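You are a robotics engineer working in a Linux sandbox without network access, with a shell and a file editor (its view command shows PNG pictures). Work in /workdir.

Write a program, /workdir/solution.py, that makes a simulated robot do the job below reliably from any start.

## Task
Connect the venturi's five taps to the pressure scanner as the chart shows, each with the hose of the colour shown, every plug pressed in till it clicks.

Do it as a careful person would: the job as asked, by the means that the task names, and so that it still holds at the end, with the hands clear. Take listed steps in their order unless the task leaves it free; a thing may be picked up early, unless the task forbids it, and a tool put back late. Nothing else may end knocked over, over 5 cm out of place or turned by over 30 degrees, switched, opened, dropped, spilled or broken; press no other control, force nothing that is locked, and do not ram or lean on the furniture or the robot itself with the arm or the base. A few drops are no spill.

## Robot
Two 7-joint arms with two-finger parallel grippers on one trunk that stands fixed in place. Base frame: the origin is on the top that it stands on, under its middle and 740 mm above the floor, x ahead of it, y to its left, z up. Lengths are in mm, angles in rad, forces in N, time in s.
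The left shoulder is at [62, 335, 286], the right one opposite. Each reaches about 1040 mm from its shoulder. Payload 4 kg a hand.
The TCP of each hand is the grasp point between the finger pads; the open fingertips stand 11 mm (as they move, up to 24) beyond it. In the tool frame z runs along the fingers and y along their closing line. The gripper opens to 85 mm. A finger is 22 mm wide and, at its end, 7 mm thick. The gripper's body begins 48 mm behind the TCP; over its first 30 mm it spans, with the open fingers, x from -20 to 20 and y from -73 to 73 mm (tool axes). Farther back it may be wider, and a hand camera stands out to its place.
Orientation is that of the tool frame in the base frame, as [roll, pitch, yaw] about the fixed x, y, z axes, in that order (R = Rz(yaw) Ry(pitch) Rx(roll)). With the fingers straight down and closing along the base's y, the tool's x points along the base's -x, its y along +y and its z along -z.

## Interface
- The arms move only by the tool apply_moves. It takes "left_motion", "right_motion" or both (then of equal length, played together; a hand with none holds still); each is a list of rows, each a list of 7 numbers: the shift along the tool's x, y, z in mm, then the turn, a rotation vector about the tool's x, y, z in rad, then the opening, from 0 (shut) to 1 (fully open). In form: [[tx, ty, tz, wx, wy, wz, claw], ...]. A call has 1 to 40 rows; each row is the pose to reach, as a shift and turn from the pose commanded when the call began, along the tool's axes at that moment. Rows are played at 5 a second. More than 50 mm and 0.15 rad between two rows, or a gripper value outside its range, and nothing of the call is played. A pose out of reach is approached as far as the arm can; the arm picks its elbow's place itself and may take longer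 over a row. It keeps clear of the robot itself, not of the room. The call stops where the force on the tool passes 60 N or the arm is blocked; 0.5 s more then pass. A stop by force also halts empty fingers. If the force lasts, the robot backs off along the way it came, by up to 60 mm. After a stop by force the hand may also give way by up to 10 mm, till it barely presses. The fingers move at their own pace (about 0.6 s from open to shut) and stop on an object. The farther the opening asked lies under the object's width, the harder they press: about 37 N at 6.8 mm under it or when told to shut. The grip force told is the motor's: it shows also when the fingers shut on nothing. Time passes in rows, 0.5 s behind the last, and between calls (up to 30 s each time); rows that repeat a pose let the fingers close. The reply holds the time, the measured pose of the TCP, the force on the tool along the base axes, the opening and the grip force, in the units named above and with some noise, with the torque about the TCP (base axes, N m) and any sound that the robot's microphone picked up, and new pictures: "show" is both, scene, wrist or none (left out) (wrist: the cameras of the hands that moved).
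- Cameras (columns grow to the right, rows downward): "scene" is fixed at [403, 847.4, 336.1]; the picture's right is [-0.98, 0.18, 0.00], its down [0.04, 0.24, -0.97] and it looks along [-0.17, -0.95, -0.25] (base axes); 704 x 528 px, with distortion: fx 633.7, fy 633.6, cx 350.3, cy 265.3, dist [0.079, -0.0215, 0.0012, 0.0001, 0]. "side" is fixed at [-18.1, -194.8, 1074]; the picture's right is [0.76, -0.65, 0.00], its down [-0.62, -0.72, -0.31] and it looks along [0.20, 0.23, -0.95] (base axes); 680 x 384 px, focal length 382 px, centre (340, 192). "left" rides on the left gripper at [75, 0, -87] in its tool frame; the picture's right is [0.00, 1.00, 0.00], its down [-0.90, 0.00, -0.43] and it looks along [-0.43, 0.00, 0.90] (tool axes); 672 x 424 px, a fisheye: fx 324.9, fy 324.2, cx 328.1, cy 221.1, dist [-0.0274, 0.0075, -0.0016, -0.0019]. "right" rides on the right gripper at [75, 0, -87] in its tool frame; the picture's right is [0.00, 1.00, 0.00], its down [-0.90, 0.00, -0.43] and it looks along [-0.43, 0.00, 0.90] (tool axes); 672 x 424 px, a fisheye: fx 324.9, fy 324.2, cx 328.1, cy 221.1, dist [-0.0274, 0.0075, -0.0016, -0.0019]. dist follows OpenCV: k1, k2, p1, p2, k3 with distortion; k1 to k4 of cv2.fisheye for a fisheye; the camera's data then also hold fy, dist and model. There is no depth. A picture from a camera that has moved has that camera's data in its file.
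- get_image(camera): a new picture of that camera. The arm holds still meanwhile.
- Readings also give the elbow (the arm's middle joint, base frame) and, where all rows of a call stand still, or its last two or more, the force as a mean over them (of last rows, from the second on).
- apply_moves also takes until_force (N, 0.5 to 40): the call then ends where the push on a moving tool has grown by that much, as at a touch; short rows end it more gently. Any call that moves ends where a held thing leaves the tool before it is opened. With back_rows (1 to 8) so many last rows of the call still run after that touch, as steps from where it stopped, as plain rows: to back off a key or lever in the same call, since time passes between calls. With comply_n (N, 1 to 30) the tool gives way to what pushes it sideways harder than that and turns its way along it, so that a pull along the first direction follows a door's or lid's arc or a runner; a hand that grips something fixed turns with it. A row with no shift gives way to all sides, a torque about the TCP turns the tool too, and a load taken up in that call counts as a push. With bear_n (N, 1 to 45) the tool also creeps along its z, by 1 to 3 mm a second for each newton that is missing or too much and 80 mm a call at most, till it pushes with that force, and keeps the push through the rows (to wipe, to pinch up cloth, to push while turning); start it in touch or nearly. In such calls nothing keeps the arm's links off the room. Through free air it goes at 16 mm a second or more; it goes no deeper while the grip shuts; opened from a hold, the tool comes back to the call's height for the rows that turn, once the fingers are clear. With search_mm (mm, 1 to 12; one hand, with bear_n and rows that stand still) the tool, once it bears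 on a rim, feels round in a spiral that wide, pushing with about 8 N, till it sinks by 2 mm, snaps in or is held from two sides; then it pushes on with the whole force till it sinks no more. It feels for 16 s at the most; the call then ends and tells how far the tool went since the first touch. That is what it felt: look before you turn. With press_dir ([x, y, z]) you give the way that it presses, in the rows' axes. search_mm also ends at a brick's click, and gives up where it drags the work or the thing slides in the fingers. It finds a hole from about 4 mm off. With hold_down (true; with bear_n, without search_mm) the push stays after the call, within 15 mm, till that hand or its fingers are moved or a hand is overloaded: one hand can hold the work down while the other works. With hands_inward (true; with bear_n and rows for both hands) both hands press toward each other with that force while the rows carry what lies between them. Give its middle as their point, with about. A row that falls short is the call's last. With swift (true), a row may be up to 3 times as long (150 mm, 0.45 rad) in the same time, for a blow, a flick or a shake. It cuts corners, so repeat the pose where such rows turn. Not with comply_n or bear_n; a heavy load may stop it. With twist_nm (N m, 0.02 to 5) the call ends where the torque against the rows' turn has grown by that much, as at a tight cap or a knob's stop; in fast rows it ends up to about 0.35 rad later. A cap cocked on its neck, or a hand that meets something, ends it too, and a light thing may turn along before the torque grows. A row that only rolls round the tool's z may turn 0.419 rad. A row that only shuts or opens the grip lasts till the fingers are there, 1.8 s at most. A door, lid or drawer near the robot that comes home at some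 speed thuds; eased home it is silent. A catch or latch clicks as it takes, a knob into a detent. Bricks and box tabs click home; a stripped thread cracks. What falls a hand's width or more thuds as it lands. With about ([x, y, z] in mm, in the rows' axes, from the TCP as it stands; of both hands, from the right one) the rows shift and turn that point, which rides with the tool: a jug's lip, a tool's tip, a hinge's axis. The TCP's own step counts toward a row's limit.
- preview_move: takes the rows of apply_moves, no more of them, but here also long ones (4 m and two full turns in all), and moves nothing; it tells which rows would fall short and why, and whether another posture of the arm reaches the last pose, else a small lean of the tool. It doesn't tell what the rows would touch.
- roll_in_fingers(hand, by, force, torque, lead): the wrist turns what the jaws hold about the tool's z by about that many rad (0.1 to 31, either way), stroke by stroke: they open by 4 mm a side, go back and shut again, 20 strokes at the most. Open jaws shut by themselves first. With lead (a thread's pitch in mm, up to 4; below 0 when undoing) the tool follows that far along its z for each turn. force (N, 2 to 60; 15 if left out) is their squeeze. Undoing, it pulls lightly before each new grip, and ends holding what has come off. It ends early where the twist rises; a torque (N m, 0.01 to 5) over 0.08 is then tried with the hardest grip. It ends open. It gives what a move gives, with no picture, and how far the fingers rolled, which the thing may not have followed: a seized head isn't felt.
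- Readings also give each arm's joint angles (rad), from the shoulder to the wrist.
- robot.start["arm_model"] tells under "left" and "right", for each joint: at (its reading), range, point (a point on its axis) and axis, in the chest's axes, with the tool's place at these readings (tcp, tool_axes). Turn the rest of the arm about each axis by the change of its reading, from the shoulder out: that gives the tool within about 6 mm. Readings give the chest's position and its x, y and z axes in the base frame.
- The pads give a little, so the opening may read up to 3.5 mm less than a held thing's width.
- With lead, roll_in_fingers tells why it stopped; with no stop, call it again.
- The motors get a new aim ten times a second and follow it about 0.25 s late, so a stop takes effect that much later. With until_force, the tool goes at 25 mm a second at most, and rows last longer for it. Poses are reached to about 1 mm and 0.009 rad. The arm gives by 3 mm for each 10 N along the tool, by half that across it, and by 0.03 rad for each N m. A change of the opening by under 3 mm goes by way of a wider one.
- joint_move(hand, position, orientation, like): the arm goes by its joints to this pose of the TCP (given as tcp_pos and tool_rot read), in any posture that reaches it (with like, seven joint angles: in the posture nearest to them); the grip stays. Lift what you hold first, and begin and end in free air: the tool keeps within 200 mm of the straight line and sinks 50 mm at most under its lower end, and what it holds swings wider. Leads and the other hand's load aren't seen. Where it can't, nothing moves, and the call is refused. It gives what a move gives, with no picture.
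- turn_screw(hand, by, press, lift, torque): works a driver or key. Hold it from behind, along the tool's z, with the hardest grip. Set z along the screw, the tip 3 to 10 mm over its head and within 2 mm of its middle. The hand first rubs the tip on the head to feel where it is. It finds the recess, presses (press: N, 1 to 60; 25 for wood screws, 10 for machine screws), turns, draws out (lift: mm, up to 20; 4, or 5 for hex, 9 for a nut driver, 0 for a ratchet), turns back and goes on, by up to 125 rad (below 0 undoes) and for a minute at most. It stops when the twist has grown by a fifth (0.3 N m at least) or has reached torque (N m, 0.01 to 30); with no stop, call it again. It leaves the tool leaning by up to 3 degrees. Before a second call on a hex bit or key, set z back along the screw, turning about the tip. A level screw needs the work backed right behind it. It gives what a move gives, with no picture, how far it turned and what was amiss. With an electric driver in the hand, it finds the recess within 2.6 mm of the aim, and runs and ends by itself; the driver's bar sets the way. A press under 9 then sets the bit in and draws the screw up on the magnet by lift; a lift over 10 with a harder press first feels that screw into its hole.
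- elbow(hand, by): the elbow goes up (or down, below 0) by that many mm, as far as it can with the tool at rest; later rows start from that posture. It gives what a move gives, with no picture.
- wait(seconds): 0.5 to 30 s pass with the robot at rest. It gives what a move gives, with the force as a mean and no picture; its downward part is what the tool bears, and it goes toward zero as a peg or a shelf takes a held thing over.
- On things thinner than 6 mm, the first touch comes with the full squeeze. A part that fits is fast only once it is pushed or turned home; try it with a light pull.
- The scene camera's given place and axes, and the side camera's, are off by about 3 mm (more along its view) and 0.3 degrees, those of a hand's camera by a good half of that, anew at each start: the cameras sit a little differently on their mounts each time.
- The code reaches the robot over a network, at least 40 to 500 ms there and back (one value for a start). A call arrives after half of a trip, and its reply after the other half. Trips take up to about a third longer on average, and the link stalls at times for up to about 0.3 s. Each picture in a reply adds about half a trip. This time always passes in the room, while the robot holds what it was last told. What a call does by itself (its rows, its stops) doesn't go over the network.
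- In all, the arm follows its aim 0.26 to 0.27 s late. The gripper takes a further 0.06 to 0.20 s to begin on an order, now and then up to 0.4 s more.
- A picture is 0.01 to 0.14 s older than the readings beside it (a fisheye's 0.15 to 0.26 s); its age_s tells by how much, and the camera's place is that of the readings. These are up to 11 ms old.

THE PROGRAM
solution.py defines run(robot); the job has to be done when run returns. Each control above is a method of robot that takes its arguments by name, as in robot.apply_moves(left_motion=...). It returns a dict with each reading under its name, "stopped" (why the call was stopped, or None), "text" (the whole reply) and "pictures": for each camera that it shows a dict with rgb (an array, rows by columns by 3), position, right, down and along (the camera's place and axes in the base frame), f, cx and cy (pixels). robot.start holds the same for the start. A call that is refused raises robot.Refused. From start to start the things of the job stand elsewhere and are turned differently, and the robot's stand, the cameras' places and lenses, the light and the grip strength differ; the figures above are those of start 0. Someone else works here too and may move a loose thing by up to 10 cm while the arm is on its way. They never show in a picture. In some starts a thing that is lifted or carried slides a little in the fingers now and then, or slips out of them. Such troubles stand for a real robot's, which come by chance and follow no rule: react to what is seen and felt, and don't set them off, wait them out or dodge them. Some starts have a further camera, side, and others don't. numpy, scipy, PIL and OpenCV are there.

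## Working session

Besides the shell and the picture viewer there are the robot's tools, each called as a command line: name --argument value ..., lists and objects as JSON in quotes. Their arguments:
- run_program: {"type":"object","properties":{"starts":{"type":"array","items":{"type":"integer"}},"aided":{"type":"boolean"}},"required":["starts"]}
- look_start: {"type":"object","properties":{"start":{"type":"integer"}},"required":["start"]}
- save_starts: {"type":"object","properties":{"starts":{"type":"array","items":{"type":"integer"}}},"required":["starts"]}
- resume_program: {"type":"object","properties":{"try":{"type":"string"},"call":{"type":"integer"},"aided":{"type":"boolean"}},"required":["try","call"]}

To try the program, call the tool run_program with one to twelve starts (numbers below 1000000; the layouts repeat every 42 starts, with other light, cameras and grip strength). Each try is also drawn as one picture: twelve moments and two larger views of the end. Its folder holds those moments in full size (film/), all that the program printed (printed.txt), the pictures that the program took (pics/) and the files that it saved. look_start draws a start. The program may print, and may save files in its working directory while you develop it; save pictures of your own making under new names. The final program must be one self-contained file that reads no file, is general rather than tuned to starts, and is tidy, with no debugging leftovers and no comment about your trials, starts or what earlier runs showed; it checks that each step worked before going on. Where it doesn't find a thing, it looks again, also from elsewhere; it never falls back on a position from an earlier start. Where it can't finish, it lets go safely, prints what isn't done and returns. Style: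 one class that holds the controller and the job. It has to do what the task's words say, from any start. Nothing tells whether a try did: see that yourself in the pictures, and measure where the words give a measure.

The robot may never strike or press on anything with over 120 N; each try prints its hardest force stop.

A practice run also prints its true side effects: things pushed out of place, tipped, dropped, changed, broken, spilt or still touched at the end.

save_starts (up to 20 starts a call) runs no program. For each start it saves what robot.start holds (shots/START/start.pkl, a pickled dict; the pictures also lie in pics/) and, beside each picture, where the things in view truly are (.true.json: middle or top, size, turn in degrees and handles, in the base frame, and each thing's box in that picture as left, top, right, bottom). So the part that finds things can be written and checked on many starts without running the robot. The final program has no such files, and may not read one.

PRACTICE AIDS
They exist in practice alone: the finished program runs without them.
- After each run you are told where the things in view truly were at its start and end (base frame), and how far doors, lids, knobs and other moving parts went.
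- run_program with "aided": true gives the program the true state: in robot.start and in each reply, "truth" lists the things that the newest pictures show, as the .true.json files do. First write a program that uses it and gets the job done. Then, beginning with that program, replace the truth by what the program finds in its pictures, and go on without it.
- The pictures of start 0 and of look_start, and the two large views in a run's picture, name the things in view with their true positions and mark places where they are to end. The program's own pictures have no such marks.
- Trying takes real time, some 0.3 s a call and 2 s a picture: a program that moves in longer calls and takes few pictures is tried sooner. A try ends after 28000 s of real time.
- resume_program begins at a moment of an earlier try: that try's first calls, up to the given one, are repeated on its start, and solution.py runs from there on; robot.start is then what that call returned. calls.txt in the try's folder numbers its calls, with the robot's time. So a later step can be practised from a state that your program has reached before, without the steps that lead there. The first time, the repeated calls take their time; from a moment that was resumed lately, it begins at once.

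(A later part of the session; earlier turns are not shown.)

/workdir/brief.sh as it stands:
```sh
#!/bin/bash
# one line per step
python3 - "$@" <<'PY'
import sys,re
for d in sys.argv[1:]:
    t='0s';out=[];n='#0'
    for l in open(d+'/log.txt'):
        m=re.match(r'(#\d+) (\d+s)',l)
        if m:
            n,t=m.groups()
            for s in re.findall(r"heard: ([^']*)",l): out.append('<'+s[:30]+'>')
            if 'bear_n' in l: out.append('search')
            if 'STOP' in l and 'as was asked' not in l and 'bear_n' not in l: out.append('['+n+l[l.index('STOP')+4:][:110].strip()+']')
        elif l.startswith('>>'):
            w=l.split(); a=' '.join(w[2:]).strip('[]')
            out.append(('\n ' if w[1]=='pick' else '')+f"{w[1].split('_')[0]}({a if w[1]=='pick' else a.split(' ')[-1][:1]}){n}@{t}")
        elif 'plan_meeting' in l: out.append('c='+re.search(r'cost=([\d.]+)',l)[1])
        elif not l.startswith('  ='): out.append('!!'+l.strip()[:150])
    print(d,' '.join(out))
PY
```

run_program --starts '[0,2,3,4,5,6,7,8,9,10,11,12]' --aided true

```text
start 0: the program ran to its end; ended at 565 s after 253 calls; force stops 0; side effects: none; picture: runs/011_start0/film.png
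truly, at the start (base frame, mm): red pressure hose middle [180.0, -68.0, 9.0]; red hose plug middle [63.0, -62.0, 8.0], turned -80.0 degrees; red hose plug middle [287.0, -23.0, 8.0], turned -80.0 degrees; yellow pressure hose middle [197.0, -320.0, 4.0]; yellow hose plug middle [102.0, -252.0, 8.0], turned -113.0 degrees; yellow hose plug middle [312.0, -340.0, 8.0], turned -113.0 degrees; green pressure hose middle [260.0, -43.0, 4.0]; green hose plug middle [152.0, 2.0, 8.0], turned -99.0 degrees; green hose plug middle [377.0, -35.0, 8.0], turned -99.0 degrees; blue pressure hose middle [280.0, -181.0, 4.0]; blue hose plug middle [162.0, -183.0, 8.0], turned -76.0 degrees; blue hose plug middle [383.0, -127.0, 8.0], turned -76.0 degrees; white pressure hose middle [294.0, -114.0, 4.0]; white hose plug middle [177.0, -103.0, 8.0], turned -82.0 degrees; white hose plug middle [403.0, -72.0, 8.0], turned -82.0 degrees; hose chart middle [532.0, 223.0, 133.0], turned -86.0 degrees
truly, at the end (base frame, mm): red pressure hose middle [244.0, 282.0, 103.0]; red hose plug middle [206.0, 320.0, 57.0], turned 87.0 degrees; red hose plug middle [325.0, 265.0, 55.0], turned -151.0 degrees; yellow pressure hose middle [281.0, 220.0, 106.0]; yellow hose plug middle [325.0, 155.0, 55.0], turned -20.0 degrees; yellow hose plug middle [205.0, 264.0, 57.0], turned 49.0 degrees; green pressure hose middle [260.0, -43.0, 4.0]; green hose plug middle [152.0, 2.0, 8.0], turned -99.0 degrees; green hose plug middle [377.0, -35.0, 8.0], turned -99.0 degrees; blue pressure hose middle [280.0, -181.0, 4.0]; blue hose plug middle [162.0, -183.0, 8.0], turned -76.0 degrees; blue hose plug middle [383.0, -127.0, 8.0], turned -76.0 degrees; white pressure hose middle [259.0, 171.0,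 102.0]; white hose plug middle [325.0, 209.0, 56.0], turned 63.0 degrees; white hose plug middle [205.0, 100.0, 57.0], turned 81.0 degrees; hose chart middle [532.0, 223.0, 133.0], turned -86.0 degrees

start 2: the program ran to its end; ended at 1102 s after 509 calls; force stops 0; side effects: none; picture: runs/011_start2/film.png
truly, at the start (base frame, mm): red pressure hose middle [202.0, -36.0, 5.0]; red hose plug middle [102.0, 27.0, 8.0], turned -109.0 degrees; red hose plug middle [319.0, -50.0, 9.0], turned -110.0 degrees; yellow pressure hose middle [245.0, -285.0, 4.0]; yellow hose plug middle [132.0, -256.0, 8.0], turned -91.0 degrees; yellow hose plug middle [360.0, -261.0, 8.0], turned -91.0 degrees; green pressure hose middle [288.0, -44.0, 4.0]; green hose plug middle [183.0, 8.0, 8.0], turned -103.0 degrees; green hose plug middle [405.0, -44.0, 8.0], turned -103.0 degrees; blue pressure hose middle [334.0, -202.0, 4.0]; blue hose plug middle [221.0, -168.0, 8.0], turned -94.0 degrees; blue hose plug middle [449.0, -182.0, 8.0], turned -94.0 degrees; white pressure hose middle [293.0, -91.0, 6.0]; white hose plug middle [198.0, -29.0, 9.0], turned -112.0 degrees; white hose plug middle [407.0, -88.0, 8.0], turned -99.0 degrees; venturi logbook middle [628.0, -290.0, 7.0], turned -177.0 degrees
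truly, at the end (base frame, mm): red pressure hose middle [300.0, 288.0, 92.0]; red hose plug middle [375.0, 265.0, 56.0], turned 121.0 degrees; red hose plug middle [255.0, 320.0, 57.0], turned -119.0 degrees; yellow pressure hose middle [307.0, 199.0, 106.0]; yellow hose plug middle [255.0, 265.0, 57.0], turned -49.0 degrees; yellow hose plug middle [375.0, 155.0, 55.0], turned -150.0 degrees; green pressure hose middle [284.0, -40.0, 4.0]; green hose plug middle [182.0, 18.0, 8.0], turned -107.0 degrees; green hose plug middle [400.0, -43.0, 8.0], turned -104.0 degrees; blue pressure hose middle [312.0, 147.0, 110.0]; blue hose plug middle [375.0, 100.0, 55.0], turned 142.0 degrees; blue hose plug middle [255.0, 154.0, 58.0], turned 152.0 degrees; white pressure hose middle [302.0, -6.0, 7.0]; white hose plug middle [184.0, -2.0, 8.0], turned 74.0 degrees; white hose plug middle [405.0, -62.0, 8.0], turned 75.0 degrees; hose chart middle [559.0, 262.0, 133.0], turned -84.0 degrees

start 3: the program ran to its end; ended at 1101 s after 548 calls; force stops 0; side effects: vt red hose is still touched; picture: runs/011_start3/film.png
truly, at the start (base frame, mm): red pressure hose middle [430.0, -46.0, 4.0]; red hose plug middle [325.0, 8.0, 8.0], turned -104.0 degrees; red hose plug middle [547.0, -47.0, 8.0], turned -104.0 degrees; yellow pressure hose middle [226.0, -288.0, 4.0]; yellow hose plug middle [122.0, -234.0, 8.0], turned -104.0 degrees; yellow hose plug middle [343.0, -291.0, 8.0], turned -104.0 degrees; green pressure hose middle [357.0, -59.0, 8.0]; green hose plug middle [244.0, -26.0, 8.0], turned -93.0 degrees; green hose plug middle [473.0, -40.0, 8.0], turned -95.0 degrees; blue pressure hose middle [311.0, -250.0, 4.0]; blue hose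 plug middle [195.0, -232.0, 8.0], turned -86.0 degrees; blue hose plug middle [423.0, -214.0, 8.0], turned -86.0 degrees; white pressure hose middle [378.0, -134.0, 4.0]; white hose plug middle [261.0, -120.0, 8.0], turned -83.0 degrees; white hose plug middle [488.0, -94.0, 8.0], turned -83.0 degrees; hose chart middle [594.0, 228.0, 133.0], turned -91.0 degrees
truly, at the end (base frame, mm): red pressure hose middle [240.0, 44.0, 386.0]; red hose plug middle [267.0, 48.0, 285.0], turned 58.0 degrees; red hose plug middle [176.0, 74.0, 363.0], turned 71.0 degrees; yellow pressure hose middle [328.0, 218.0, 106.0]; yellow hose plug middle [375.0, 155.0, 56.0], turned 58.0 degrees; yellow hose plug middle [255.0, 265.0, 57.0], turned -16.0 degrees; green pressure hose middle [324.0, 250.0, 107.0]; green hose plug middle [255.0, 210.0, 57.0], turned -66.0 degrees; green hose plug middle [375.0, 320.0, 55.0], turned -99.0 degrees; blue pressure hose middle [305.0, 106.0, 112.0]; blue hose plug middle [255.0, 155.0, 57.0], turned -91.0 degrees; blue hose plug middle [375.0, 99.0, 55.0], turned -173.0 degrees; white pressure hose middle [330.0, 140.0, 101.0]; white hose plug middle [255.0, 100.0, 57.0], turned 3.0 degrees; white hose plug middle [375.0, 210.0, 56.0], turned -51.0 degrees

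start 4: the program ran to its end; ended at 820 s after 397 calls; force stops 0; side effects: vt red hose b is still touched; vt red hose is still touched; picture: runs/011_start4/film.png
truly, at the start (base frame, mm): red pressure hose middle [236.0, -266.0, 4.0]; red hose plug middle [119.0, -256.0, 8.0], turned -82.0 degrees; red hose plug middle [345.0, -223.0, 8.0], turned -81.0 degrees; yellow pressure hose middle [245.0, -376.0, 4.0]; yellow hose plug middle [157.0, -299.0, 8.0], turned -118.0 degrees; yellow hose plug middle [358.0, -406.0, 8.0], turned -118.0 degrees; green pressure hose middle [203.0, -63.0, 4.0]; green hose plug middle [99.0, -11.0, 8.0], turned -104.0 degrees; green hose plug middle [321.0, -64.0, 8.0], turned -104.0 degrees; blue pressure hose middle [411.0, -262.0, 4.0]; blue hose plug middle [294.0, -275.0, 8.0], turned -70.0 degrees; blue hose plug middle [509.0, -199.0, 8.0], turned -70.0 degrees; white pressure hose middle [366.0, -169.0, 4.0]; white hose plug middle [249.0, -167.0, 8.0], turned -77.0 degrees; white hose plug middle [471.0, -118.0, 8.0], turned -77.0 degrees; hose chart middle [551.0, 233.0, 133.0], turned -95.0 degrees
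truly, at the end (base frame, mm): red pressure hose middle [310.0, -126.0, 296.0]; red hose plug middle [343.0, -145.0, 183.0], turned 137.0 degrees; red hose plug middle [265.0, -117.0, 313.0], turned 12.0 degrees; yellow pressure hose middle [327.0, 170.0, 107.0]; yellow hose plug middle [255.0, 215.0, 57.0], turned -39.0 degrees; yellow hose plug middle [375.0, 105.0, 55.0], turned 107.0 degrees; green pressure hose middle [326.0, 199.0, 108.0]; green hose plug middle [255.0, 160.0, 57.0], turned -69.0 degrees; green hose plug middle [375.0, 270.0, 55.0], turned -92.0 degrees; blue pressure hose middle [318.0, 102.0, 105.0]; blue hose plug middle [375.0, 50.0, 55.0], turned 148.0 degrees; blue hose plug middle [255.0, 105.0, 57.0], turned 110.0 degrees; white pressure hose middle [299.0, 121.0, 101.0]; white hose plug middle [375.0, 160.0, 57.0], turned 128.0 degrees; white hose plug middle [255.0, 50.0, 57.0], turned 138.0 degrees; hose chart middle [545.0, 187.0, 133.0], turned -89.0 degrees

start 5: the program ran to its end; ended at 1102 s after 539 calls; force stops 0; side effects: vt yellow hose a is still touched; picture: runs/011_start5/film.png
truly, at the start (base frame, mm): red pressure hose middle [187.0, -124.0, 5.0]; red hose plug middle [70.0, -109.0, 8.0], turned -83.0 degrees; red hose plug middle [296.0, -84.0, 8.0], turned -82.0 degrees; yellow pressure hose middle [323.0, -371.0, 4.0]; yellow hose plug middle [211.0, -339.0, 8.0], turned -93.0 degrees; yellow hose plug middle [438.0, -350.0, 8.0], turned -93.0 degrees; green pressure hose middle [294.0, -104.0, 4.0]; green hose plug middle [186.0, -57.0, 8.0], turned -100.0 degrees; green hose plug middle [411.0, -97.0, 8.0], turned -100.0 degrees; blue pressure hose middle [292.0, -312.0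, 4.0]; blue hose plug middle [178.0, -283.0, 8.0], turned -91.0 degrees; blue hose plug middle [406.0, -287.0, 8.0], turned -91.0 degrees; white pressure hose middle [177.0, -208.0, 4.0]; white hose plug middle [71.0, -160.0, 8.0], turned -101.0 degrees; white hose plug middle [294.0, -203.0, 8.0], turned -101.0 degrees; hose chart middle [553.0, 193.0, 133.0], turned -89.0 degrees
truly, at the end (base frame, mm): red pressure hose middle [295.0, 231.0, 99.0]; red hose plug middle [255.0, 270.0, 58.0], turned 174.0 degrees; red hose plug middle [374.0, 215.0, 55.0], turned 157.0 degrees; yellow pressure hose middle [240.0, -150.0, 286.0]; yellow hose plug middle [231.0, -119.0, 355.0], turned -101.0 degrees; yellow hose plug middle [214.0, -166.0, 181.0], turned 118.0 degrees; green pressure hose middle [330.0, 204.0, 98.0]; green hose plug middle [255.0, 160.0, 57.0], turned 18.0 degrees; green hose plug middle [375.0, 270.0, 55.0], turned -20.0 degrees; blue pressure hose middle [305.0, 61.0, 112.0]; blue hose plug middle [255.0, 105.0, 57.0], turned -88.0 degrees; blue hose plug middle [375.0, 50.0, 55.0], turned 146.0 degrees; white pressure hose middle [298.0, 121.0, 96.0]; white hose plug middle [375.0, 160.0, 55.0], turned 135.0 degrees; white hose plug middle [255.0, 50.0, 57.0], turned 143.0 degrees; venturi logbook middle [628.0, -340.0, 7.0], turned -177.0 degrees

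start 6: the program ran to its end; ended at 477 s after 221 calls; force stops 0; side effects: none; picture: runs/011_start6/film.png
truly, at the start (base frame, mm): red pressure hose middle [240.0, -162.0, 4.0]; red hose plug middle [125.0, -139.0, 8.0], turned -88.0 degrees; red hose plug middle [352.0, -132.0, 8.0], turned -88.0 degrees; yellow pressure hose middle [193.0, -302.0, 4.0]; yellow hose plug middle [84.0, -259.0, 8.0], turned -98.0 degrees; yellow hose plug middle [309.0, -293.0, 8.0], turned -98.0 degrees; green pressure hose middle [363.0, -40.0, 4.0]; green hose plug middle [256.0, -6.0, 8.0], turned -96.0 degrees; green hose plug middle [483.0, -29.0, 8.0], turned -96.0 degrees; blue pressure hose middle [117.0, -201.0, 4.0]; blue hose plug middle [33.0, -119.0, 8.0], turned -121.0 degrees; blue hose plug middle [228.0, -237.0, 8.0], turned -121.0 degrees; white pressure hose middle [293.0, -99.0, 4.0]; white hose plug middle [177.0, -85.0, 8.0], turned -84.0 degrees; white hose plug middle [404.0, -60.0, 8.0], turned -83.0 degrees; hose chart middle [509.0, 222.0, 133.0], turned -97.0 degrees
truly, at the end (base frame, mm): red pressure hose middle [268.0, 312.0, 85.0]; red hose plug middle [325.0, 265.0, 56.0], turned 43.0 degrees; red hose plug middle [170.0, 314.0, 22.0], turned 45.0 degrees; yellow pressure hose middle [273.0, 222.0, 107.0]; yellow hose plug middle [325.0, 155.0, 55.0], turned 105.0 degrees; yellow hose plug middle [205.0, 265.0, 58.0], turned 81.0 degrees; green pressure hose middle [363.0, -40.0, 4.0]; green hose plug middle [256.0, -6.0, 8.0], turned -96.0 degrees; green hose plug middle [483.0, -29.0, 8.0], turned -96.0 degrees; blue pressure hose middle [117.0, -201.0, 4.0]; blue hose plug middle [33.0, -119.0,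 8.0], turned -121.0 degrees; blue hose plug middle [228.0, -237.0, 8.0], turned -121.0 degrees; white pressure hose middle [262.0, 173.0, 103.0]; white hose plug middle [325.0, 210.0, 55.0], turned 25.0 degrees; white hose plug middle [206.0, 101.0, 59.0], turned 80.0 degrees; hose chart middle [509.0, 222.0, 133.0], turned -97.0 degrees

start 7: the program ran to its end; ended at 712 s after 320 calls; force stops 0; side effects: none; picture: runs/011_start7/film.png
truly, at the start (base frame, mm): red pressure hose middle [195.0, -195.0, 4.0]; red hose plug middle [79.0, -174.0, 8.0], turned -87.0 degrees; red hose plug middle [307.0, -163.0, 8.0], turned -87.0 degrees; yellow pressure hose middle [345.0, -263.0, 4.0]; yellow hose plug middle [229.0, -280.0, 8.0], turned -69.0 degrees; yellow hose plug middle [442.0, -196.0, 8.0], turned -68.0 degrees; green pressure hose middle [291.0, -45.0, 4.0]; green hose plug middle [176.0, -22.0, 8.0], turned -88.0 degrees; green hose plug middle [404.0, -13.0, 8.0], turned -88.0 degrees; blue pressure hose middle [250.0, -241.0, 4.0]; blue hose plug middle [136.0, -219.0, 8.0], turned -90.0 degrees; blue hose plug middle [364.0, -220.0, 8.0], turned -90.0 degrees; white pressure hose middle [355.0, -65.0, 7.0]; white hose plug middle [250.0, -15.0, 8.0], turned -102.0 degrees; white hose plug middle [473.0, -64.0, 8.0], turned -103.0 degrees; hose chart middle [487.0, 237.0, 133.0], turned -92.0 degrees
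truly, at the end (base frame, mm): red pressure hose middle [248.0, 277.0, 100.0]; red hose plug middle [206.0, 320.0, 58.0], turned 173.0 degrees; red hose plug middle [325.0, 265.0, 55.0], turned 175.0 degrees; yellow pressure hose middle [266.0, 223.0, 105.0]; yellow hose plug middle [325.0, 155.0, 56.0], turned 114.0 degrees; yellow hose plug middle [206.0, 264.0, 58.0], turned 163.0 degrees; green pressure hose middle [280.0, 255.0, 107.0]; green hose plug middle [205.0, 210.0, 58.0], turned 2.0 degrees; green hose plug middle [325.0, 320.0, 55.0], turned -14.0 degrees; blue pressure hose middle [267.0, 114.0, 111.0]; blue hose plug middle [204.0, 155.0, 57.0], turned -74.0 degrees; blue hose plug middle [325.0, 100.0, 55.0], turned 140.0 degrees; white pressure hose middle [267.0, 144.0, 99.0]; white hose plug middle [205.0, 100.0, 57.0], turned -100.0 degrees; white hose plug middle [325.0, 209.0, 56.0], turned -166.0 degrees; hose chart middle [487.0, 237.0, 133.0], turned -92.0 degrees

start 8: the program ran to its end; ended at 714 s after 366 calls; force stops 0; side effects: none; picture: runs/011_start8/film.png
truly, at the start (base frame, mm): red pressure hose middle [247.0, -166.0, 4.0]; red hose plug middle [131.0, -148.0, 8.0], turned -86.0 degrees; red hose plug middle [358.0, -131.0, 8.0], turned -86.0 degrees; yellow pressure hose middle [255.0, -320.0, 4.0]; yellow hose plug middle [160.0, -253.0, 8.0], turned -112.0 degrees; yellow hose plug middle [371.0, -338.0, 8.0], turned -112.0 degrees; green pressure hose middle [303.0, -57.0, 4.0]; green hose plug middle [187.0, -40.0, 8.0], turned -85.0 degrees; green hose plug middle [414.0, -20.0, 8.0], turned -85.0 degrees; blue pressure hose middle [155.0, -253.0, 4.0]; blue hose plug middle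 [42.0, -223.0, 8.0], turned -92.0 degrees; blue hose plug middle [270.0, -230.0, 8.0], turned -92.0 degrees; white pressure hose middle [365.0, -127.0, 4.0]; white hose plug middle [248.0, -128.0, 8.0], turned -76.0 degrees; white hose plug middle [469.0, -74.0, 8.0], turned -76.0 degrees; venturi logbook middle [578.0, -290.0, 7.0], turned -177.0 degrees
truly, at the end (base frame, mm): red pressure hose middle [270.0, 302.0, 87.0]; red hose plug middle [205.0, 320.0, 57.0], turned 0.0 degrees; red hose plug middle [326.0, 265.0, 55.0], turned 133.0 degrees; yellow pressure hose middle [271.0, 216.0, 107.0]; yellow hose plug middle [205.0, 265.0, 57.0], turned -50.0 degrees; yellow hose plug middle [325.0, 155.0, 55.0], turned 134.0 degrees; green pressure hose middle [279.0, 252.0, 108.0]; green hose plug middle [205.0, 210.0, 57.0], turned 6.0 degrees; green hose plug middle [325.0, 319.0, 57.0], turned -46.0 degrees; blue pressure hose middle [252.0, 108.0, 99.0]; blue hose plug middle [205.0, 154.0, 57.0], turned -133.0 degrees; blue hose plug middle [325.0, 100.0, 55.0], turned 157.0 degrees; white pressure hose middle [258.0, 173.0, 101.0]; white hose plug middle [325.0, 210.0, 55.0], turned 65.0 degrees; white hose plug middle [205.0, 100.0, 57.0], turned 84.0 degrees; hose chart middle [553.0, 236.0, 133.0], turned -90.0 degrees

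start 9: the program ran to its end; ended at 662 s after 304 calls; force stops 0; side effects: none; picture: runs/011_start9/film.png
truly, at the start (base frame, mm): red pressure hose middle [375.0, -227.0, 4.0]; red hose plug middle [260.0, -230.0, 8.0], turned -76.0 degrees; red hose plug middle [482.0, -176.0, 8.0], turned -77.0 degrees; yellow pressure hose middle [305.0, -370.0, 4.0]; yellow hose plug middle [189.0, -388.0, 8.0], turned -68.0 degrees; yellow hose plug middle [401.0, -304.0, 8.0], turned -68.0 degrees; green pressure hose middle [209.0, -50.0, 4.0]; green hose plug middle [98.0, -12.0, 8.0], turned -95.0 degrees; green hose plug middle [325.0, -34.0, 8.0], turned -95.0 degrees; blue pressure hose middle [288.0, -283.0, 4.0]; blue hose plug middle [175.0, -251.0, 8.0], turned -92.0 degrees; blue hose plug middle [403.0, -261.0, 8.0], turned -92.0 degrees; white pressure hose middle [265.0, -184.0, 4.0]; white hose plug middle [151.0, -157.0, 8.0], turned -90.0 degrees; white hose plug middle [379.0, -157.0, 8.0], turned -90.0 degrees; hose chart middle [563.0, 198.0, 133.0], turned -94.0 degrees
truly, at the end (base frame, mm): red pressure hose middle [313.0, 215.0, 105.0]; red hose plug middle [255.0, 269.0, 57.0], turned -65.0 degrees; red hose plug middle [375.0, 215.0, 56.0], turned -25.0 degrees; yellow pressure hose middle [325.0, 165.0, 108.0]; yellow hose plug middle [255.0, 215.0, 57.0], turned -37.0 degrees; yellow hose plug middle [375.0, 104.0, 55.0], turned 92.0 degrees; green pressure hose middle [301.0, 228.0, 106.0]; green hose plug middle [375.0, 269.0, 56.0], turned 155.0 degrees; green hose plug middle [255.0, 160.0, 57.0], turned 100.0 degrees; blue pressure hose middle [307.0, 61.0, 109.0]; blue hose plug middle [255.0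, 105.0, 58.0], turned -91.0 degrees; blue hose plug middle [375.0, 49.0, 56.0], turned 131.0 degrees; white pressure hose middle [319.0, 89.0, 103.0]; white hose plug middle [255.0, 50.0, 58.0], turned -104.0 degrees; white hose plug middle [375.0, 159.0, 56.0], turned -128.0 degrees; hose chart middle [563.0, 198.0, 133.0], turned -94.0 degrees

start 10: the program ran to its end; ended at 872 s after 383 calls; force stops 2, the hardest at 85 N; side effects: none; picture: runs/011_start10/film.png
truly, at the start (base frame, mm): red pressure hose middle [241.0, -160.0, 4.0]; red hose plug middle [126.0, -135.0, 8.0], turned -89.0 degrees; red hose plug middle [354.0, -131.0, 8.0], turned -89.0 degrees; yellow pressure hose middle [253.0, -312.0, 4.0]; yellow hose plug middle [147.0, -262.0, 8.0], turned -102.0 degrees; yellow hose plug middle [370.0, -309.0, 8.0], turned -102.0 degrees; green pressure hose middle [183.0, -109.0, 4.0]; green hose plug middle [67.0, -93.0, 8.0], turned -85.0 degrees; green hose plug middle [294.0, -71.0, 8.0], turned -85.0 degrees; blue pressure hose middle [231.0, -212.0, 4.0]; blue hose plug middle [122.0, -170.0, 8.0], turned -98.0 degrees; blue hose plug middle [348.0, -200.0, 8.0], turned -98.0 degrees; white pressure hose middle [246.0, -47.0, 4.0]; white hose plug middle [129.0, -40.0, 8.0], turned -80.0 degrees; white hose plug middle [354.0, 0.0, 8.0], turned -80.0 degrees; hose chart middle [542.0, 166.0, 133.0], turned -90.0 degrees
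truly, at the end (base frame, mm): red pressure hose middle [275.0, 308.0, 106.0]; red hose plug middle [325.0, 265.0, 55.0], turned 65.0 degrees; red hose plug middle [205.0, 320.0, 57.0], turned -36.0 degrees; yellow pressure hose middle [272.0, 223.0, 108.0]; yellow hose plug middle [205.0, 265.0, 57.0], turned -12.0 degrees; yellow hose plug middle [325.0, 155.0, 55.0], turned 149.0 degrees; green pressure hose middle [280.0, 254.0, 110.0]; green hose plug middle [205.0, 210.0, 57.0], turned 7.0 degrees; green hose plug middle [325.0, 319.0, 55.0], turned -37.0 degrees; blue pressure hose middle [257.0, 102.0, 110.0]; blue hose plug middle [206.0, 155.0, 57.0], turned -75.0 degrees; blue hose plug middle [325.0, 100.0, 55.0], turned -121.0 degrees; white pressure hose middle [261.0, 154.0, 98.0]; white hose plug middle [205.0, 99.0, 57.0], turned 86.0 degrees; white hose plug middle [325.0, 210.0, 55.0], turned -84.0 degrees; cell thumb nut middle [260.0, 665.0, 8.0], turned -90.0 degrees

start 11: the program ran to its end; ended at 1102 s after 476 calls; force stops 0; side effects: none; picture: runs/011_start11/film.png
truly, at the start (base frame, mm): red pressure hose middle [402.0, -212.0, 10.0]; red hose plug middle [303.0, -149.0, 8.0], turned -110.0 degrees; red hose plug middle [518.0, -226.0, 8.0], turned -110.0 degrees; yellow pressure hose middle [259.0, -401.0, 4.0]; yellow hose plug middle [150.0, -358.0, 8.0], turned -98.0 degrees; yellow hose plug middle [376.0, -391.0, 8.0], turned -98.0 degrees; green pressure hose middle [248.0, -116.0, 4.0]; green hose plug middle [135.0, -86.0, 8.0], turned -91.0 degrees; green hose plug middle [363.0, -91.0, 8.0], turned -91.0 degrees; blue pressure hose middle [313.0, -324.0, 4.0]; blue hose plug middle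 [199.0, -298.0, 8.0], turned -89.0 degrees; blue hose plug middle [427.0, -296.0, 8.0], turned -89.0 degrees; white pressure hose middle [312.0, -257.0, 4.0]; white hose plug middle [203.0, -214.0, 8.0], turned -98.0 degrees; white hose plug middle [429.0, -247.0, 8.0], turned -98.0 degrees; hose chart middle [560.0, 116.0, 133.0], turned -98.0 degrees
truly, at the end (base frame, mm): red pressure hose middle [313.0, 165.0, 105.0]; red hose plug middle [255.0, 220.0, 57.0], turned -67.0 degrees; red hose plug middle [375.0, 165.0, 56.0], turned -54.0 degrees; yellow pressure hose middle [335.0, 127.0, 64.0]; yellow hose plug middle [255.0, 165.0, 58.0], turned -77.0 degrees; yellow hose plug middle [427.0, 115.0, 19.0], turned -152.0 degrees; green pressure hose middle [299.0, 177.0, 102.0]; green hose plug middle [375.0, 220.0, 55.0], turned 175.0 degrees; green hose plug middle [255.0, 110.0, 57.0], turned 144.0 degrees; blue pressure hose middle [334.0, 47.0, 112.0]; blue hose plug middle [397.0, 15.0, 64.0], turned 36.0 degrees; blue hose plug middle [255.0, 55.0, 59.0], turned 25.0 degrees; white pressure hose middle [241.0, 410.0, 10.0]; white hose plug middle [335.0, 330.0, 9.0], turned -168.0 degrees; white hose plug middle [135.0, 438.0, 10.0], turned -36.0 degrees; cell thumb nut middle [310.0, 565.0, 8.0], turned -90.0 degrees

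start 12: the program ran to its end; ended at 452 s after 200 calls; force stops 0; side effects: none; picture: runs/011_start12/film.png
truly, at the start (base frame, mm): red pressure hose middle [344.0, -188.0, 4.0]; red hose plug middle [229.0, -164.0, 8.0], turned -89.0 degrees; red hose plug middle [457.0, -158.0, 8.0], turned -89.0 degrees; yellow pressure hose middle [320.0, -267.0, 4.0]; yellow hose plug middle [204.0, -251.0, 8.0], turned -85.0 degrees; yellow hose plug middle [431.0, -230.0, 8.0], turned -85.0 degrees; green pressure hose middle [210.0, -11.0, 4.0]; green hose plug middle [99.0, 26.0, 8.0], turned -95.0 degrees; green hose plug middle [326.0, 6.0, 8.0], turned -95.0 degrees; blue pressure hose middle [214.0, -220.0, 4.0]; blue hose plug middle [105.0, -183.0, 8.0], turned -102.0 degrees; blue hose plug middle [328.0, -228.0, 8.0], turned -102.0 degrees; white pressure hose middle [285.0, -70.0, 5.0]; white hose plug middle [186.0, -9.0, 8.0], turned -110.0 degrees; white hose plug middle [401.0, -75.0, 8.0], turned -105.0 degrees; hose chart middle [537.0, 98.0, 133.0], turned -91.0 degrees
truly, at the end (base frame, mm): red pressure hose middle [278.0, 305.0, 119.0]; red hose plug middle [325.0, 265.0, 55.0], turned 29.0 degrees; red hose plug middle [205.0, 320.0, 57.0], turned -8.0 degrees; yellow pressure hose middle [260.0, 202.0, 108.0]; yellow hose plug middle [205.0, 265.0, 57.0], turned -25.0 degrees; yellow hose plug middle [325.0, 155.0, 55.0], turned -145.0 degrees; green pressure hose middle [210.0, -12.0, 4.0]; green hose plug middle [99.0, 26.0, 8.0], turned -96.0 degrees; green hose plug middle [327.0, 5.0, 8.0], turned -94.0 degrees; blue pressure hose middle [214.0, -220.0, 4.0]; blue hose plug middle [105.0, -183.0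, 8.0], turned -102.0 degrees; blue hose plug middle [328.0, -228.0, 8.0], turned -102.0 degrees; white pressure hose middle [271.0, 147.0, 106.0]; white hose plug middle [205.0, 100.0, 57.0], turned 17.0 degrees; white hose plug middle [325.0, 210.0, 55.0], turned -134.0 degrees; hose chart middle [537.0, 98.0, 133.0], turned -91.0 degrees
```

```bash
cd /workdir && ./brief.sh runs/011_start{0,2,3,4,5,6}
```

```text
runs/011_start0 
 pick(red)#29@68s take(r)#45@96s c=0.22 plug(r)#62@122s let(r)#62@122s take(l)#66@128s c=7.34 plug(r)#90@177s press(l)#93@184s search search <snap> press(r)#104@225s <snap> search withdraw()#110@249s 
 pick(white)#112@253s take(l)#129@288s c=2.35 plug(w)#155@339s press(l)#158@346s search search <snap> press(r)#169@397s <snap> search withdraw()#175@412s 
 pick(yellow)#177@416s take(r)#194@449s c=0.40 plug(y)#210@472s let(r)#210@472s take(l)#214@477s c=4.82 plug(y)#235@516s press(l)#238@522s search <snap> press(r)#243@538s <snap> search withdraw()#249@556s 
 pick(green)#251@559s !!green hose: no clear way for the right arm withdraw()#253@565s 
 pick(green)#253@565s !!green hose: no clear way for the right arm withdraw()#253@565s 
 pick(green)#253@565s !!green hose: no clear way for the right arm withdraw()#253@565s 
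 pick(green)#253@565s !!green hose: no clear way for the right arm withdraw()#253@565s 
 pick(green)#253@565s !!green hose: no clear way for the right arm withdraw()#253@565s 
 pick(green)#253@565s !!green hose: no clear way for the right arm withdraw()#253@565s 
 pick(blue)#253@565s !!blue hose: no clear way for the right arm withdraw()#253@565s 
 pick(blue)#253@565s !!blue hose: no clear way for the right arm withdraw()#253@565s 
 pick(blue)#253@565s !!blue hose: no clear way for the right arm withdraw()#253@565s 
 pick(blue)#253@565s !!blue hose: no clear way for the right arm withdraw()#253@565s 
 pick(blue)#253@565s !!blue hose: no clear way for the right arm withdraw()#253@565s 
 pick(blue)#253@565s !!blue hose: no clear way for the right arm withdraw()#253@565s inspect()#253@565s !!Traceback (most recent call last): !!File "solution.py", line 1496, in run !!try: job.run() !!~~~~~~~^^ !!File "solution.py", line 1419, in run !!self.inspect() !!~~~~~~~~~~~~^^ !!File "solution.py", line 1457, in g !!r = f(*a, **k) !!File "solution.py", line 1393, in inspect !!self.park("right") !!~~~~~~~~~^^^^^^^^^ !!File "solution.py", line 934, in park !!self.travel(hand, q, 4 * shortfall(joint_room(arm, q), 0.4)) !!~~~~~~~~~~~^^^^^^^^^^^^^^^^^^^^^^^^^^^^^^^^^^^^^^^^^^^^^^^^^ !!File "solution.py", line 889, in travel !!corners, chosen = self.route(hand, goals[best], costs[best], floor) !!~~~~~~~~~~^^^^^^^^^^^^^^^^^^^^^^^^^^^^^^^^^^^^^^^ !!File "solution.py", line 880, in route !!raise RuntimeError(f"no clear way for the {hand} arm") !!RuntimeError: no clear way for the right arm !!END ['red', 'white', 'yellow'] 6 564.7 1561
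runs/011_start2 
 pick(red)#30@75s take(r)#46@107s c=2.80 plug(r)#68@144s let(r)#68@144s take(l)#72@151s c=3.74 plug(r)#91@192s press(l)#94@200s search <snap> search press(r)#104@229s <snap> search withdraw()#110@250s 
 pick(white)#112@253s !!white hose: the fingers missed the plug withdraw()#133@297s 
 pick(white)#135@301s !!white hose: the fingers missed the plug withdraw()#154@337s 
 pick(white)#156@341s !!white hose: the fingers missed the plug withdraw()#177@384s 
 pick(white)#179@388s !!white hose: the plug is no longer where it was withdraw()#194@418s 
 pick(white)#196@420s !!white hose: the fingers missed the plug withdraw()#219@465s 
 pick(white)#221@470s !!white hose: the fingers missed the plug withdraw()#246@522s 
 pick(yellow)#248@526s take(r)#262@557s c=2.52 plug(y)#278@583s press(l)#281@590s <snap> press(r)#285@599s <snap> search withdraw()#291@616s 
 pick(green)#293@620s !!green hose: the fingers missed the plug withdraw()#310@655s 
 pick(green)#312@659s !!green hose: the fingers missed the plug withdraw()#331@695s 
 pick(green)#333@699s !!green hose: the fingers missed the plug withdraw()#352@737s 
 pick(green)#354@741s !!green hose: the fingers missed the plug withdraw()#385@808s 
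 pick(green)#387@812s !!green hose: the fingers missed the plug withdraw()#415@872s 
 pick(green)#417@876s !!green hose: the fingers missed the plug withdraw()#447@938s 
 pick(blue)#449@942s take(l)#467@990s c=1.91 plug(b)#484@1024s press(l)#487@1031s search <snap> press(r)#492@1058s <snap> search withdraw()#498@1077s inspect()#500@1081s !!Traceback (most recent call last): !!File "solution.py", line 1496, in run !!try: job.run() !!~~~~~~~^^ !!File "solution.py", line 1419, in run !!self.inspect() !!~~~~~~~~~~~~^^ !!File "solution.py", line 1457, in g !!r = f(*a, **k) !!File "solution.py", line 1394, in inspect !!views = [self.view_from("left", middle + eye, middle) for eye in ([0, -190, 300], [-120, 0, 320], [0, 190, 300])] !!~~~~~~~~~~~~~~^^^^^^^^^^^^^^^^^^^^^^^^^^^^^^ !!File "solution.py", line 924, in view_from !!self.travel(hand, q[clear], costs[clear]) !!~~~~~~~~~~~^^^^^^^^^^^^^^^^^^^^^^^^^^^^^^ !!File "solution.py", line 894, in travel !!if all(self.swing(hand, q) for q in steps): !!~~~^^^^^^^^^^^^^^^^^^^^^^^^^^^^^^^^^^^^ !!File "solution.py", line 894, in <genexpr> !!if all(self.swing(hand, q) for q in steps): !!~~~~~~~~~~^^^^^^^^^ !!File "solution.py", line 903, in swing !!stopped = self.call("joint_move", hand=hand, position=place.tolist(), like=q.tolist(), !!orientation=Rotation.from_matrix(axes).as_euler("xyz").tolist()) !!File "solution.py", line 1470, in call !!if self.reading['clock'] - self.robot.start['clock'] > SIM_CAP or time.time() - T0 > REAL_CAP: raise SystemError('cap') !!^^^^^^^^^^^^^^^^^^^^^^^^ !!SystemError: cap !!END ['red', 'yellow', 'blue'] 6 1102.2 1941
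runs/011_start3 
 pick(red)#29@66s !!red hose: no plug was found that a hand can take withdraw()#49@99s 
 pick(red)#49@99s !!red hose: no plug was found that a hand can take withdraw()#71@136s 
 pick(red)#71@136s !!red hose: no plug was found that a hand can take withdraw()#92@171s 
 pick(red)#92@171s !!red hose: the plug is no longer where it was withdraw()#116@215s 
 pick(red)#118@217s !!red hose: no plug was found that a hand can take withdraw()#139@255s 
 pick(red)#139@255s !!red hose: no plug was found that a hand can take withdraw()#161@291s 
 pick(white)#161@291s take(l)#177@318s c=0.55 plug(w)#196@345s press(l)#199@351s search search search <snap> press(r)#216@399s <snap> search withdraw()#222@419s 
 pick(yellow)#224@422s take(r)#243@467s c=1.64 plug(y)#263@500s press(l)#266@507s search <snap> press(r)#271@524s search <snap> withdraw()#278@553s 
 pick(green)#280@556s take(r)#299@600s c=0.42 plug(g)#320@624s press(l)#323@631s <snap> press(r)#327@640s <snap> search withdraw()#333@665s 
 pick(blue)#335@668s take(r)#351@701s c=0.94 plug(b)#370@725s press(l)#373@731s search <snap> press(r)#378@756s search <snap> withdraw()#385@785s inspect()#387@788s 
 pick(red)#400@816s take(r)#431@865s c=13.40 plug(r)#453@908s press(l)#456@916s search <snap> search press(r)#466@945s <snap> search <pop> withdraw()#472@957s <pop> inspect()#474@960s 
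 pick(red)#486@986s !!red hose: the plug is no longer where it was withdraw()#510@1027s 
 pick(red)#512@1029s !!red hose: the plug is no longer where it was withdraw()#539@1083s 
 pick(red)#541@1085s !!Traceback (most recent call last): !!File "solution.py", line 1496, in run !!try: job.run() !!~~~~~~~^^ !!File "solution.py", line 1418, in run !!self.connect(colour) !!~~~~~~~~~~~~^^^^^^^^ !!File "solution.py", line 1371, in connect !!self.pick(colour) !!~~~~~~~~~^^^^^^^^ !!File "solution.py", line 1457, in g !!r = f(*a, **k) !!File "solution.py", line 1205, in pick !!plan = self.find_hose(colour) !!File "solution.py", line 1166, in find_hose !!view = self.view_from(hand, np.array([x, y, 440]), [x, y, 0]) !!File "solution.py", line 925, in view_from !!self.call("wait", seconds=0.5) !!~~~~~~~~~^^^^^^^^^^^^^^^^^^^^^ !!File "solution.py", line 1470, in call !!if self.reading['clock'] - self.robot.start['clock'] > SIM_CAP or time.time() - T0 > REAL_CAP: raise SystemError('cap') !!^^^^^^^^^^^^^^^^^^^^^^^^ !!SystemError: cap !!END ['white', 'green', 'blue'] 8 1101.3 2518
runs/011_start4 
 pick(red)#30@72s take(l)#45@99s c=3.95 !!REFUSED joint_move it found no way there; nothing moved [1.616, 0.089, 0.745, 1.229, 0.105, 1.421, 0.607] [2.64, -0.306, 1.779, 1.606, 0.301, 1.475, - plug(r)#67@133s press(l)#70@140s <snap> search press(r)#74@162s <snap> search withdraw()#85@184s 
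 pick(white)#87@187s take(l)#106@227s c=5.38 plug(w)#126@266s press(l)#129@272s search <snap> press(r)#134@297s <snap> search withdraw()#140@310s 
 pick(yellow)#142@314s take(r)#160@359s c=2.61 plug(y)#181@392s press(l)#184@399s <snap> search press(r)#188@413s <snap> search withdraw()#194@426s 
 pick(green)#196@429s take(r)#212@464s c=0.61 plug(g)#231@490s press(l)#234@497s search <snap> press(r)#239@522s <snap> search withdraw()#245@544s 
 pick(blue)#247@548s take(l)#264@584s c=5.65 plug(b)#284@616s press(l)#287@624s <snap> search press(r)#291@646s <snap> search withdraw()#302@669s inspect()#304@673s 
 pick(red)#318@704s <pop, pop> take(l)#332@735s c=0.55 !!red hose: the hanging plug was not found withdraw()#341@751s take(l)#343@753s c=0.20 !!red hose: the hanging plug was not found withdraw()#350@759s take(l)#352@761s c=0.22 !!red hose: the hanging plug was not found withdraw()#360@772s take(l)#362@773s c=0.88 !!red hose: the hanging plug was not found withdraw()#369@780s take(l)#371@781s c=0.22 !!red hose: the hanging plug was not found withdraw()#379@792s take(l)#381@793s c=0.62 !!red hose: the hand did not get to the hanging plug withdraw()#395@819s set(l)#396@820s !!Traceback (most recent call last): !!File "solution.py", line 1496, in run !!try: job.run() !!~~~~~~~^^ !!File "solution.py", line 1418, in run !!self.connect(colour) !!~~~~~~~~~~~~^^^^^^^^ !!File "solution.py", line 1382, in connect !!self.empty_hands() !!~~~~~~~~~~~~~~~~^^ !!File "solution.py", line 1388, in empty_hands !!self.set_down(hand) !!~~~~~~~~~~~~~^^^^^^ !!File "solution.py", line 1457, in g !!r = f(*a, **k) !!File "solution.py", line 1218, in set_down !!self.park(OTHER[hand]) !!~~~~~~~~~^^^^^^^^^^^^^ !!File "solution.py", line 934, in park !!self.travel(hand, q, 4 * shortfall(joint_room(arm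, q), 0.4)) !!~~~~~~~~~~~^^^^^^^^^^^^^^^^^^^^^^^^^^^^^^^^^^^^^^^^^^^^^^^^^ !!File "solution.py", line 889, in travel !!corners, chosen = self.route(hand, goals[best], costs[best], floor) !!~~~~~~~~~~^^^^^^^^^^^^^^^^^^^^^^^^^^^^^^^^^^^^^^^ !!File "solution.py", line 880, in route !!raise RuntimeError(f"no clear way for the {hand} arm") !!RuntimeError: no clear way for the right arm !!END ['white', 'yellow', 'green', 'blue'] 8 820.0 1995
runs/011_start5 
 pick(red)#30@72s take(l)#45@99s c=5.10 plug(r)#66@142s press(l)#69@150s <snap> search press(r)#73@168s <snap> search withdraw()#79@190s 
 pick(white)#81@193s take(l)#98@228s c=5.32 plug(w)#117@261s press(l)#120@266s <snap> search press(r)#124@284s <snap> search withdraw()#130@297s 
 pick(yellow)#132@300s take(r)#147@331s c=2.73 plug(y)#169@367s press(l)#172@374s search <snap> press(r)#177@399s <snap> search withdraw()#183@420s 
 pick(blue)#185@424s take(r)#200@453s c=3.09 plug(b)#218@478s press(l)#221@484s search <snap> press(r)#226@509s <snap> search withdraw()#232@521s 
 pick(green)#234@524s take(l)#253@565s c=2.43 plug(g)#275@595s press(l)#278@602s <snap> search press(r)#282@624s <snap> search withdraw()#288@641s inspect()#290@644s 
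 pick(yellow)#302@670s <pop> [#331stopped in row 17 (left hand): the held thing left the tool; the commanded pose is now the measured one ['hea] !!yellow hose: the hose did not come up with the hand withdraw()#331@726s 
 pick(yellow)#332@727s !!yellow hose: the plug is no longer where it was withdraw()#354@767s 
 pick(yellow)#356@769s !!yellow hose: no plug was found that a hand can take withdraw()#377@810s 
 pick(yellow)#377@810s <pop> take(r)#403@856s c=9.26 !!yellow hose: the hanging plug was not found withdraw()#427@894s take(r)#429@895s c=10.08 !!REFUSED joint_move it found no way there; nothing moved [0.857, 0.255, 0.009, 1.468, -0.007, 1.426, 2.108] [0.962, -0.069, 0.187, 1.692, 0.327, 1.132, !!REFUSED joint_move it found no way there; nothing moved [0.857, 0.255, 0.009, 1.468, -0.007, 1.426, 2.108] [0.719, 0.354, 0.001, 1.343, 0.207, 1.845,  !!REFUSED joint_move it found no way there; nothing moved [0.857, 0.255, 0.009, 1.468, -0.007, 1.426, 2.108] [0.658, 0.179, 0.001, 1.247, 0.178, 1.564,  !!REFUSED joint_move it found no way there; nothing moved [0.857, 0.255, 0.009, 1.468, -0.007, 1.426, 2.108] [0.711, 0.158, 0.453, 1.63, 0.252, 1.188, 2 !!yellow hose: the right arm refuses to go there withdraw()#429@895s take(r)#431@899s c=9.58 !!REFUSED joint_move it found no way there; nothing moved [0.855, 0.253, 0.009, 1.45, -0.01, 1.443, 2.108] [0.58, 0.145, 0.001, 1.74, -0.332, 1.526, 2.2 !!yellow hose: the hanging plug was not found withdraw()#445@920s set(r)#447@922s withdraw()#456@958s inspect()#458@962s 
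 pick(yellow)#472@994s take(l)#495@1032s c=0.74 !!yellow hose: no clear way for the right arm withdraw()#497@1034s take(l)#498@1036s c=0.93 !!yellow hose: no clear way for the right arm withdraw()#500@1038s take(l)#501@1042s c=0.80 !!yellow hose: the hanging plug was not found withdraw()#515@1075s take(l)#517@1077s c=1.00 !!yellow hose: the hanging plug was not found withdraw()#527@1092s take(l)#529@1093s c=0.59 !!Traceback (most recent call last): !!File "solution.py", line 1496, in run !!try: job.run() !!~~~~~~~^^ !!File "solution.py", line 1418, in run !!self.connect(colour) !!~~~~~~~~~~~~^^^^^^^^ !!File "solution.py", line 1373, in connect !!self.take_other_end(colour, *holders) !!~~~~~~~~~~~~~~~~~~~^^^^^^^^^^^^^^^^^^ !!File "solution.py", line 1457, in g !!r = f(*a, **k) !!File "solution.py", line 1270, in take_other_end !!plug = self.watch_hanging(colour, taker, Record(centre=meeting.spot, axis=-UP), 110) !!File "solution.py", line 1254, in watch_hanging !!self.call("wait", seconds=0.5) !!~~~~~~~~~^^^^^^^^^^^^^^^^^^^^^ !!File "solution.py", line 1470, in call !!if self.reading['clock'] - self.robot.start['clock'] > SIM_CAP or time.time() - T0 > REAL_CAP: raise SystemError('cap') !!^^^^^^^^^^^^^^^^^^^^^^^^ !!SystemError: cap !!END ['red', 'white', 'blue', 'green'] 8 1101.5 2519
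runs/011_start6 
 pick(red)#29@65s take(r)#42@86s c=6.79 plug(r)#62@122s press(l)#65@131s search <snap> press(r)#70@146s search <snap> <pop> withdraw()#77@175s <thud> 
 pick(white)#79@179s take(l)#98@220s c=6.02 !!white hose: no clear way for the right arm withdraw()#103@236s take(l)#104@240s c=5.80 plug(w)#123@276s press(l)#126@284s <snap> search press(r)#130@292s search <snap> withdraw()#137@319s 
 pick(yellow)#139@323s take(r)#154@351s c=0.46 plug(y)#177@376s let(r)#177@376s take(l)#181@382s c=5.04 plug(y)#203@418s press(l)#206@424s search <snap> press(r)#211@449s <snap> search withdraw()#217@468s 
 pick(green)#219@471s !!green hose: no clear way for the right arm withdraw()#221@476s 
 pick(green)#221@476s !!green hose: no clear way for the right arm withdraw()#221@476s 
 pick(green)#221@476s !!green hose: no clear way for the right arm withdraw()#221@476s 
 pick(green)#221@476s !!green hose: no clear way for the right arm withdraw()#221@476s 
 pick(green)#221@476s !!green hose: no clear way for the right arm withdraw()#221@476s 
 pick(green)#221@476s !!green hose: no clear way for the right arm withdraw()#221@476s 
 pick(blue)#221@476s !!blue hose: no clear way for the right arm withdraw()#221@476s 
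 pick(blue)#221@476s !!blue hose: no clear way for the right arm withdraw()#221@476s 
 pick(blue)#221@476s !!blue hose: no clear way for the right arm withdraw()#221@476s 
 pick(blue)#221@476s !!blue hose: no clear way for the right arm withdraw()#221@476s 
 pick(blue)#221@476s !!blue hose: no clear way for the right arm withdraw()#221@476s 
 pick(blue)#221@476s !!blue hose: no clear way for the right arm withdraw()#221@476s inspect()#221@476s !!Traceback (most recent call last): !!File "solution.py", line 1496, in run !!try: job.run() !!~~~~~~~^^ !!File "solution.py", line 1419, in run !!self.inspect() !!~~~~~~~~~~~~^^ !!File "solution.py", line 1457, in g !!r = f(*a, **k) !!File "solution.py", line 1393, in inspect !!self.park("right") !!~~~~~~~~~^^^^^^^^^ !!File "solution.py", line 934, in park !!self.travel(hand, q, 4 * shortfall(joint_room(arm, q), 0.4)) !!~~~~~~~~~~~^^^^^^^^^^^^^^^^^^^^^^^^^^^^^^^^^^^^^^^^^^^^^^^^^ !!File "solution.py", line 889, in travel !!corners, chosen = self.route(hand, goals[best], costs[best], floor) !!~~~~~~~~~~^^^^^^^^^^^^^^^^^^^^^^^^^^^^^^^^^^^^^^^ !!File "solution.py", line 880, in route !!raise RuntimeError(f"no clear way for the {hand} arm") !!RuntimeError: no clear way for the right arm !!END ['red', 'white', 'yellow'] 5 476.5 1337
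```

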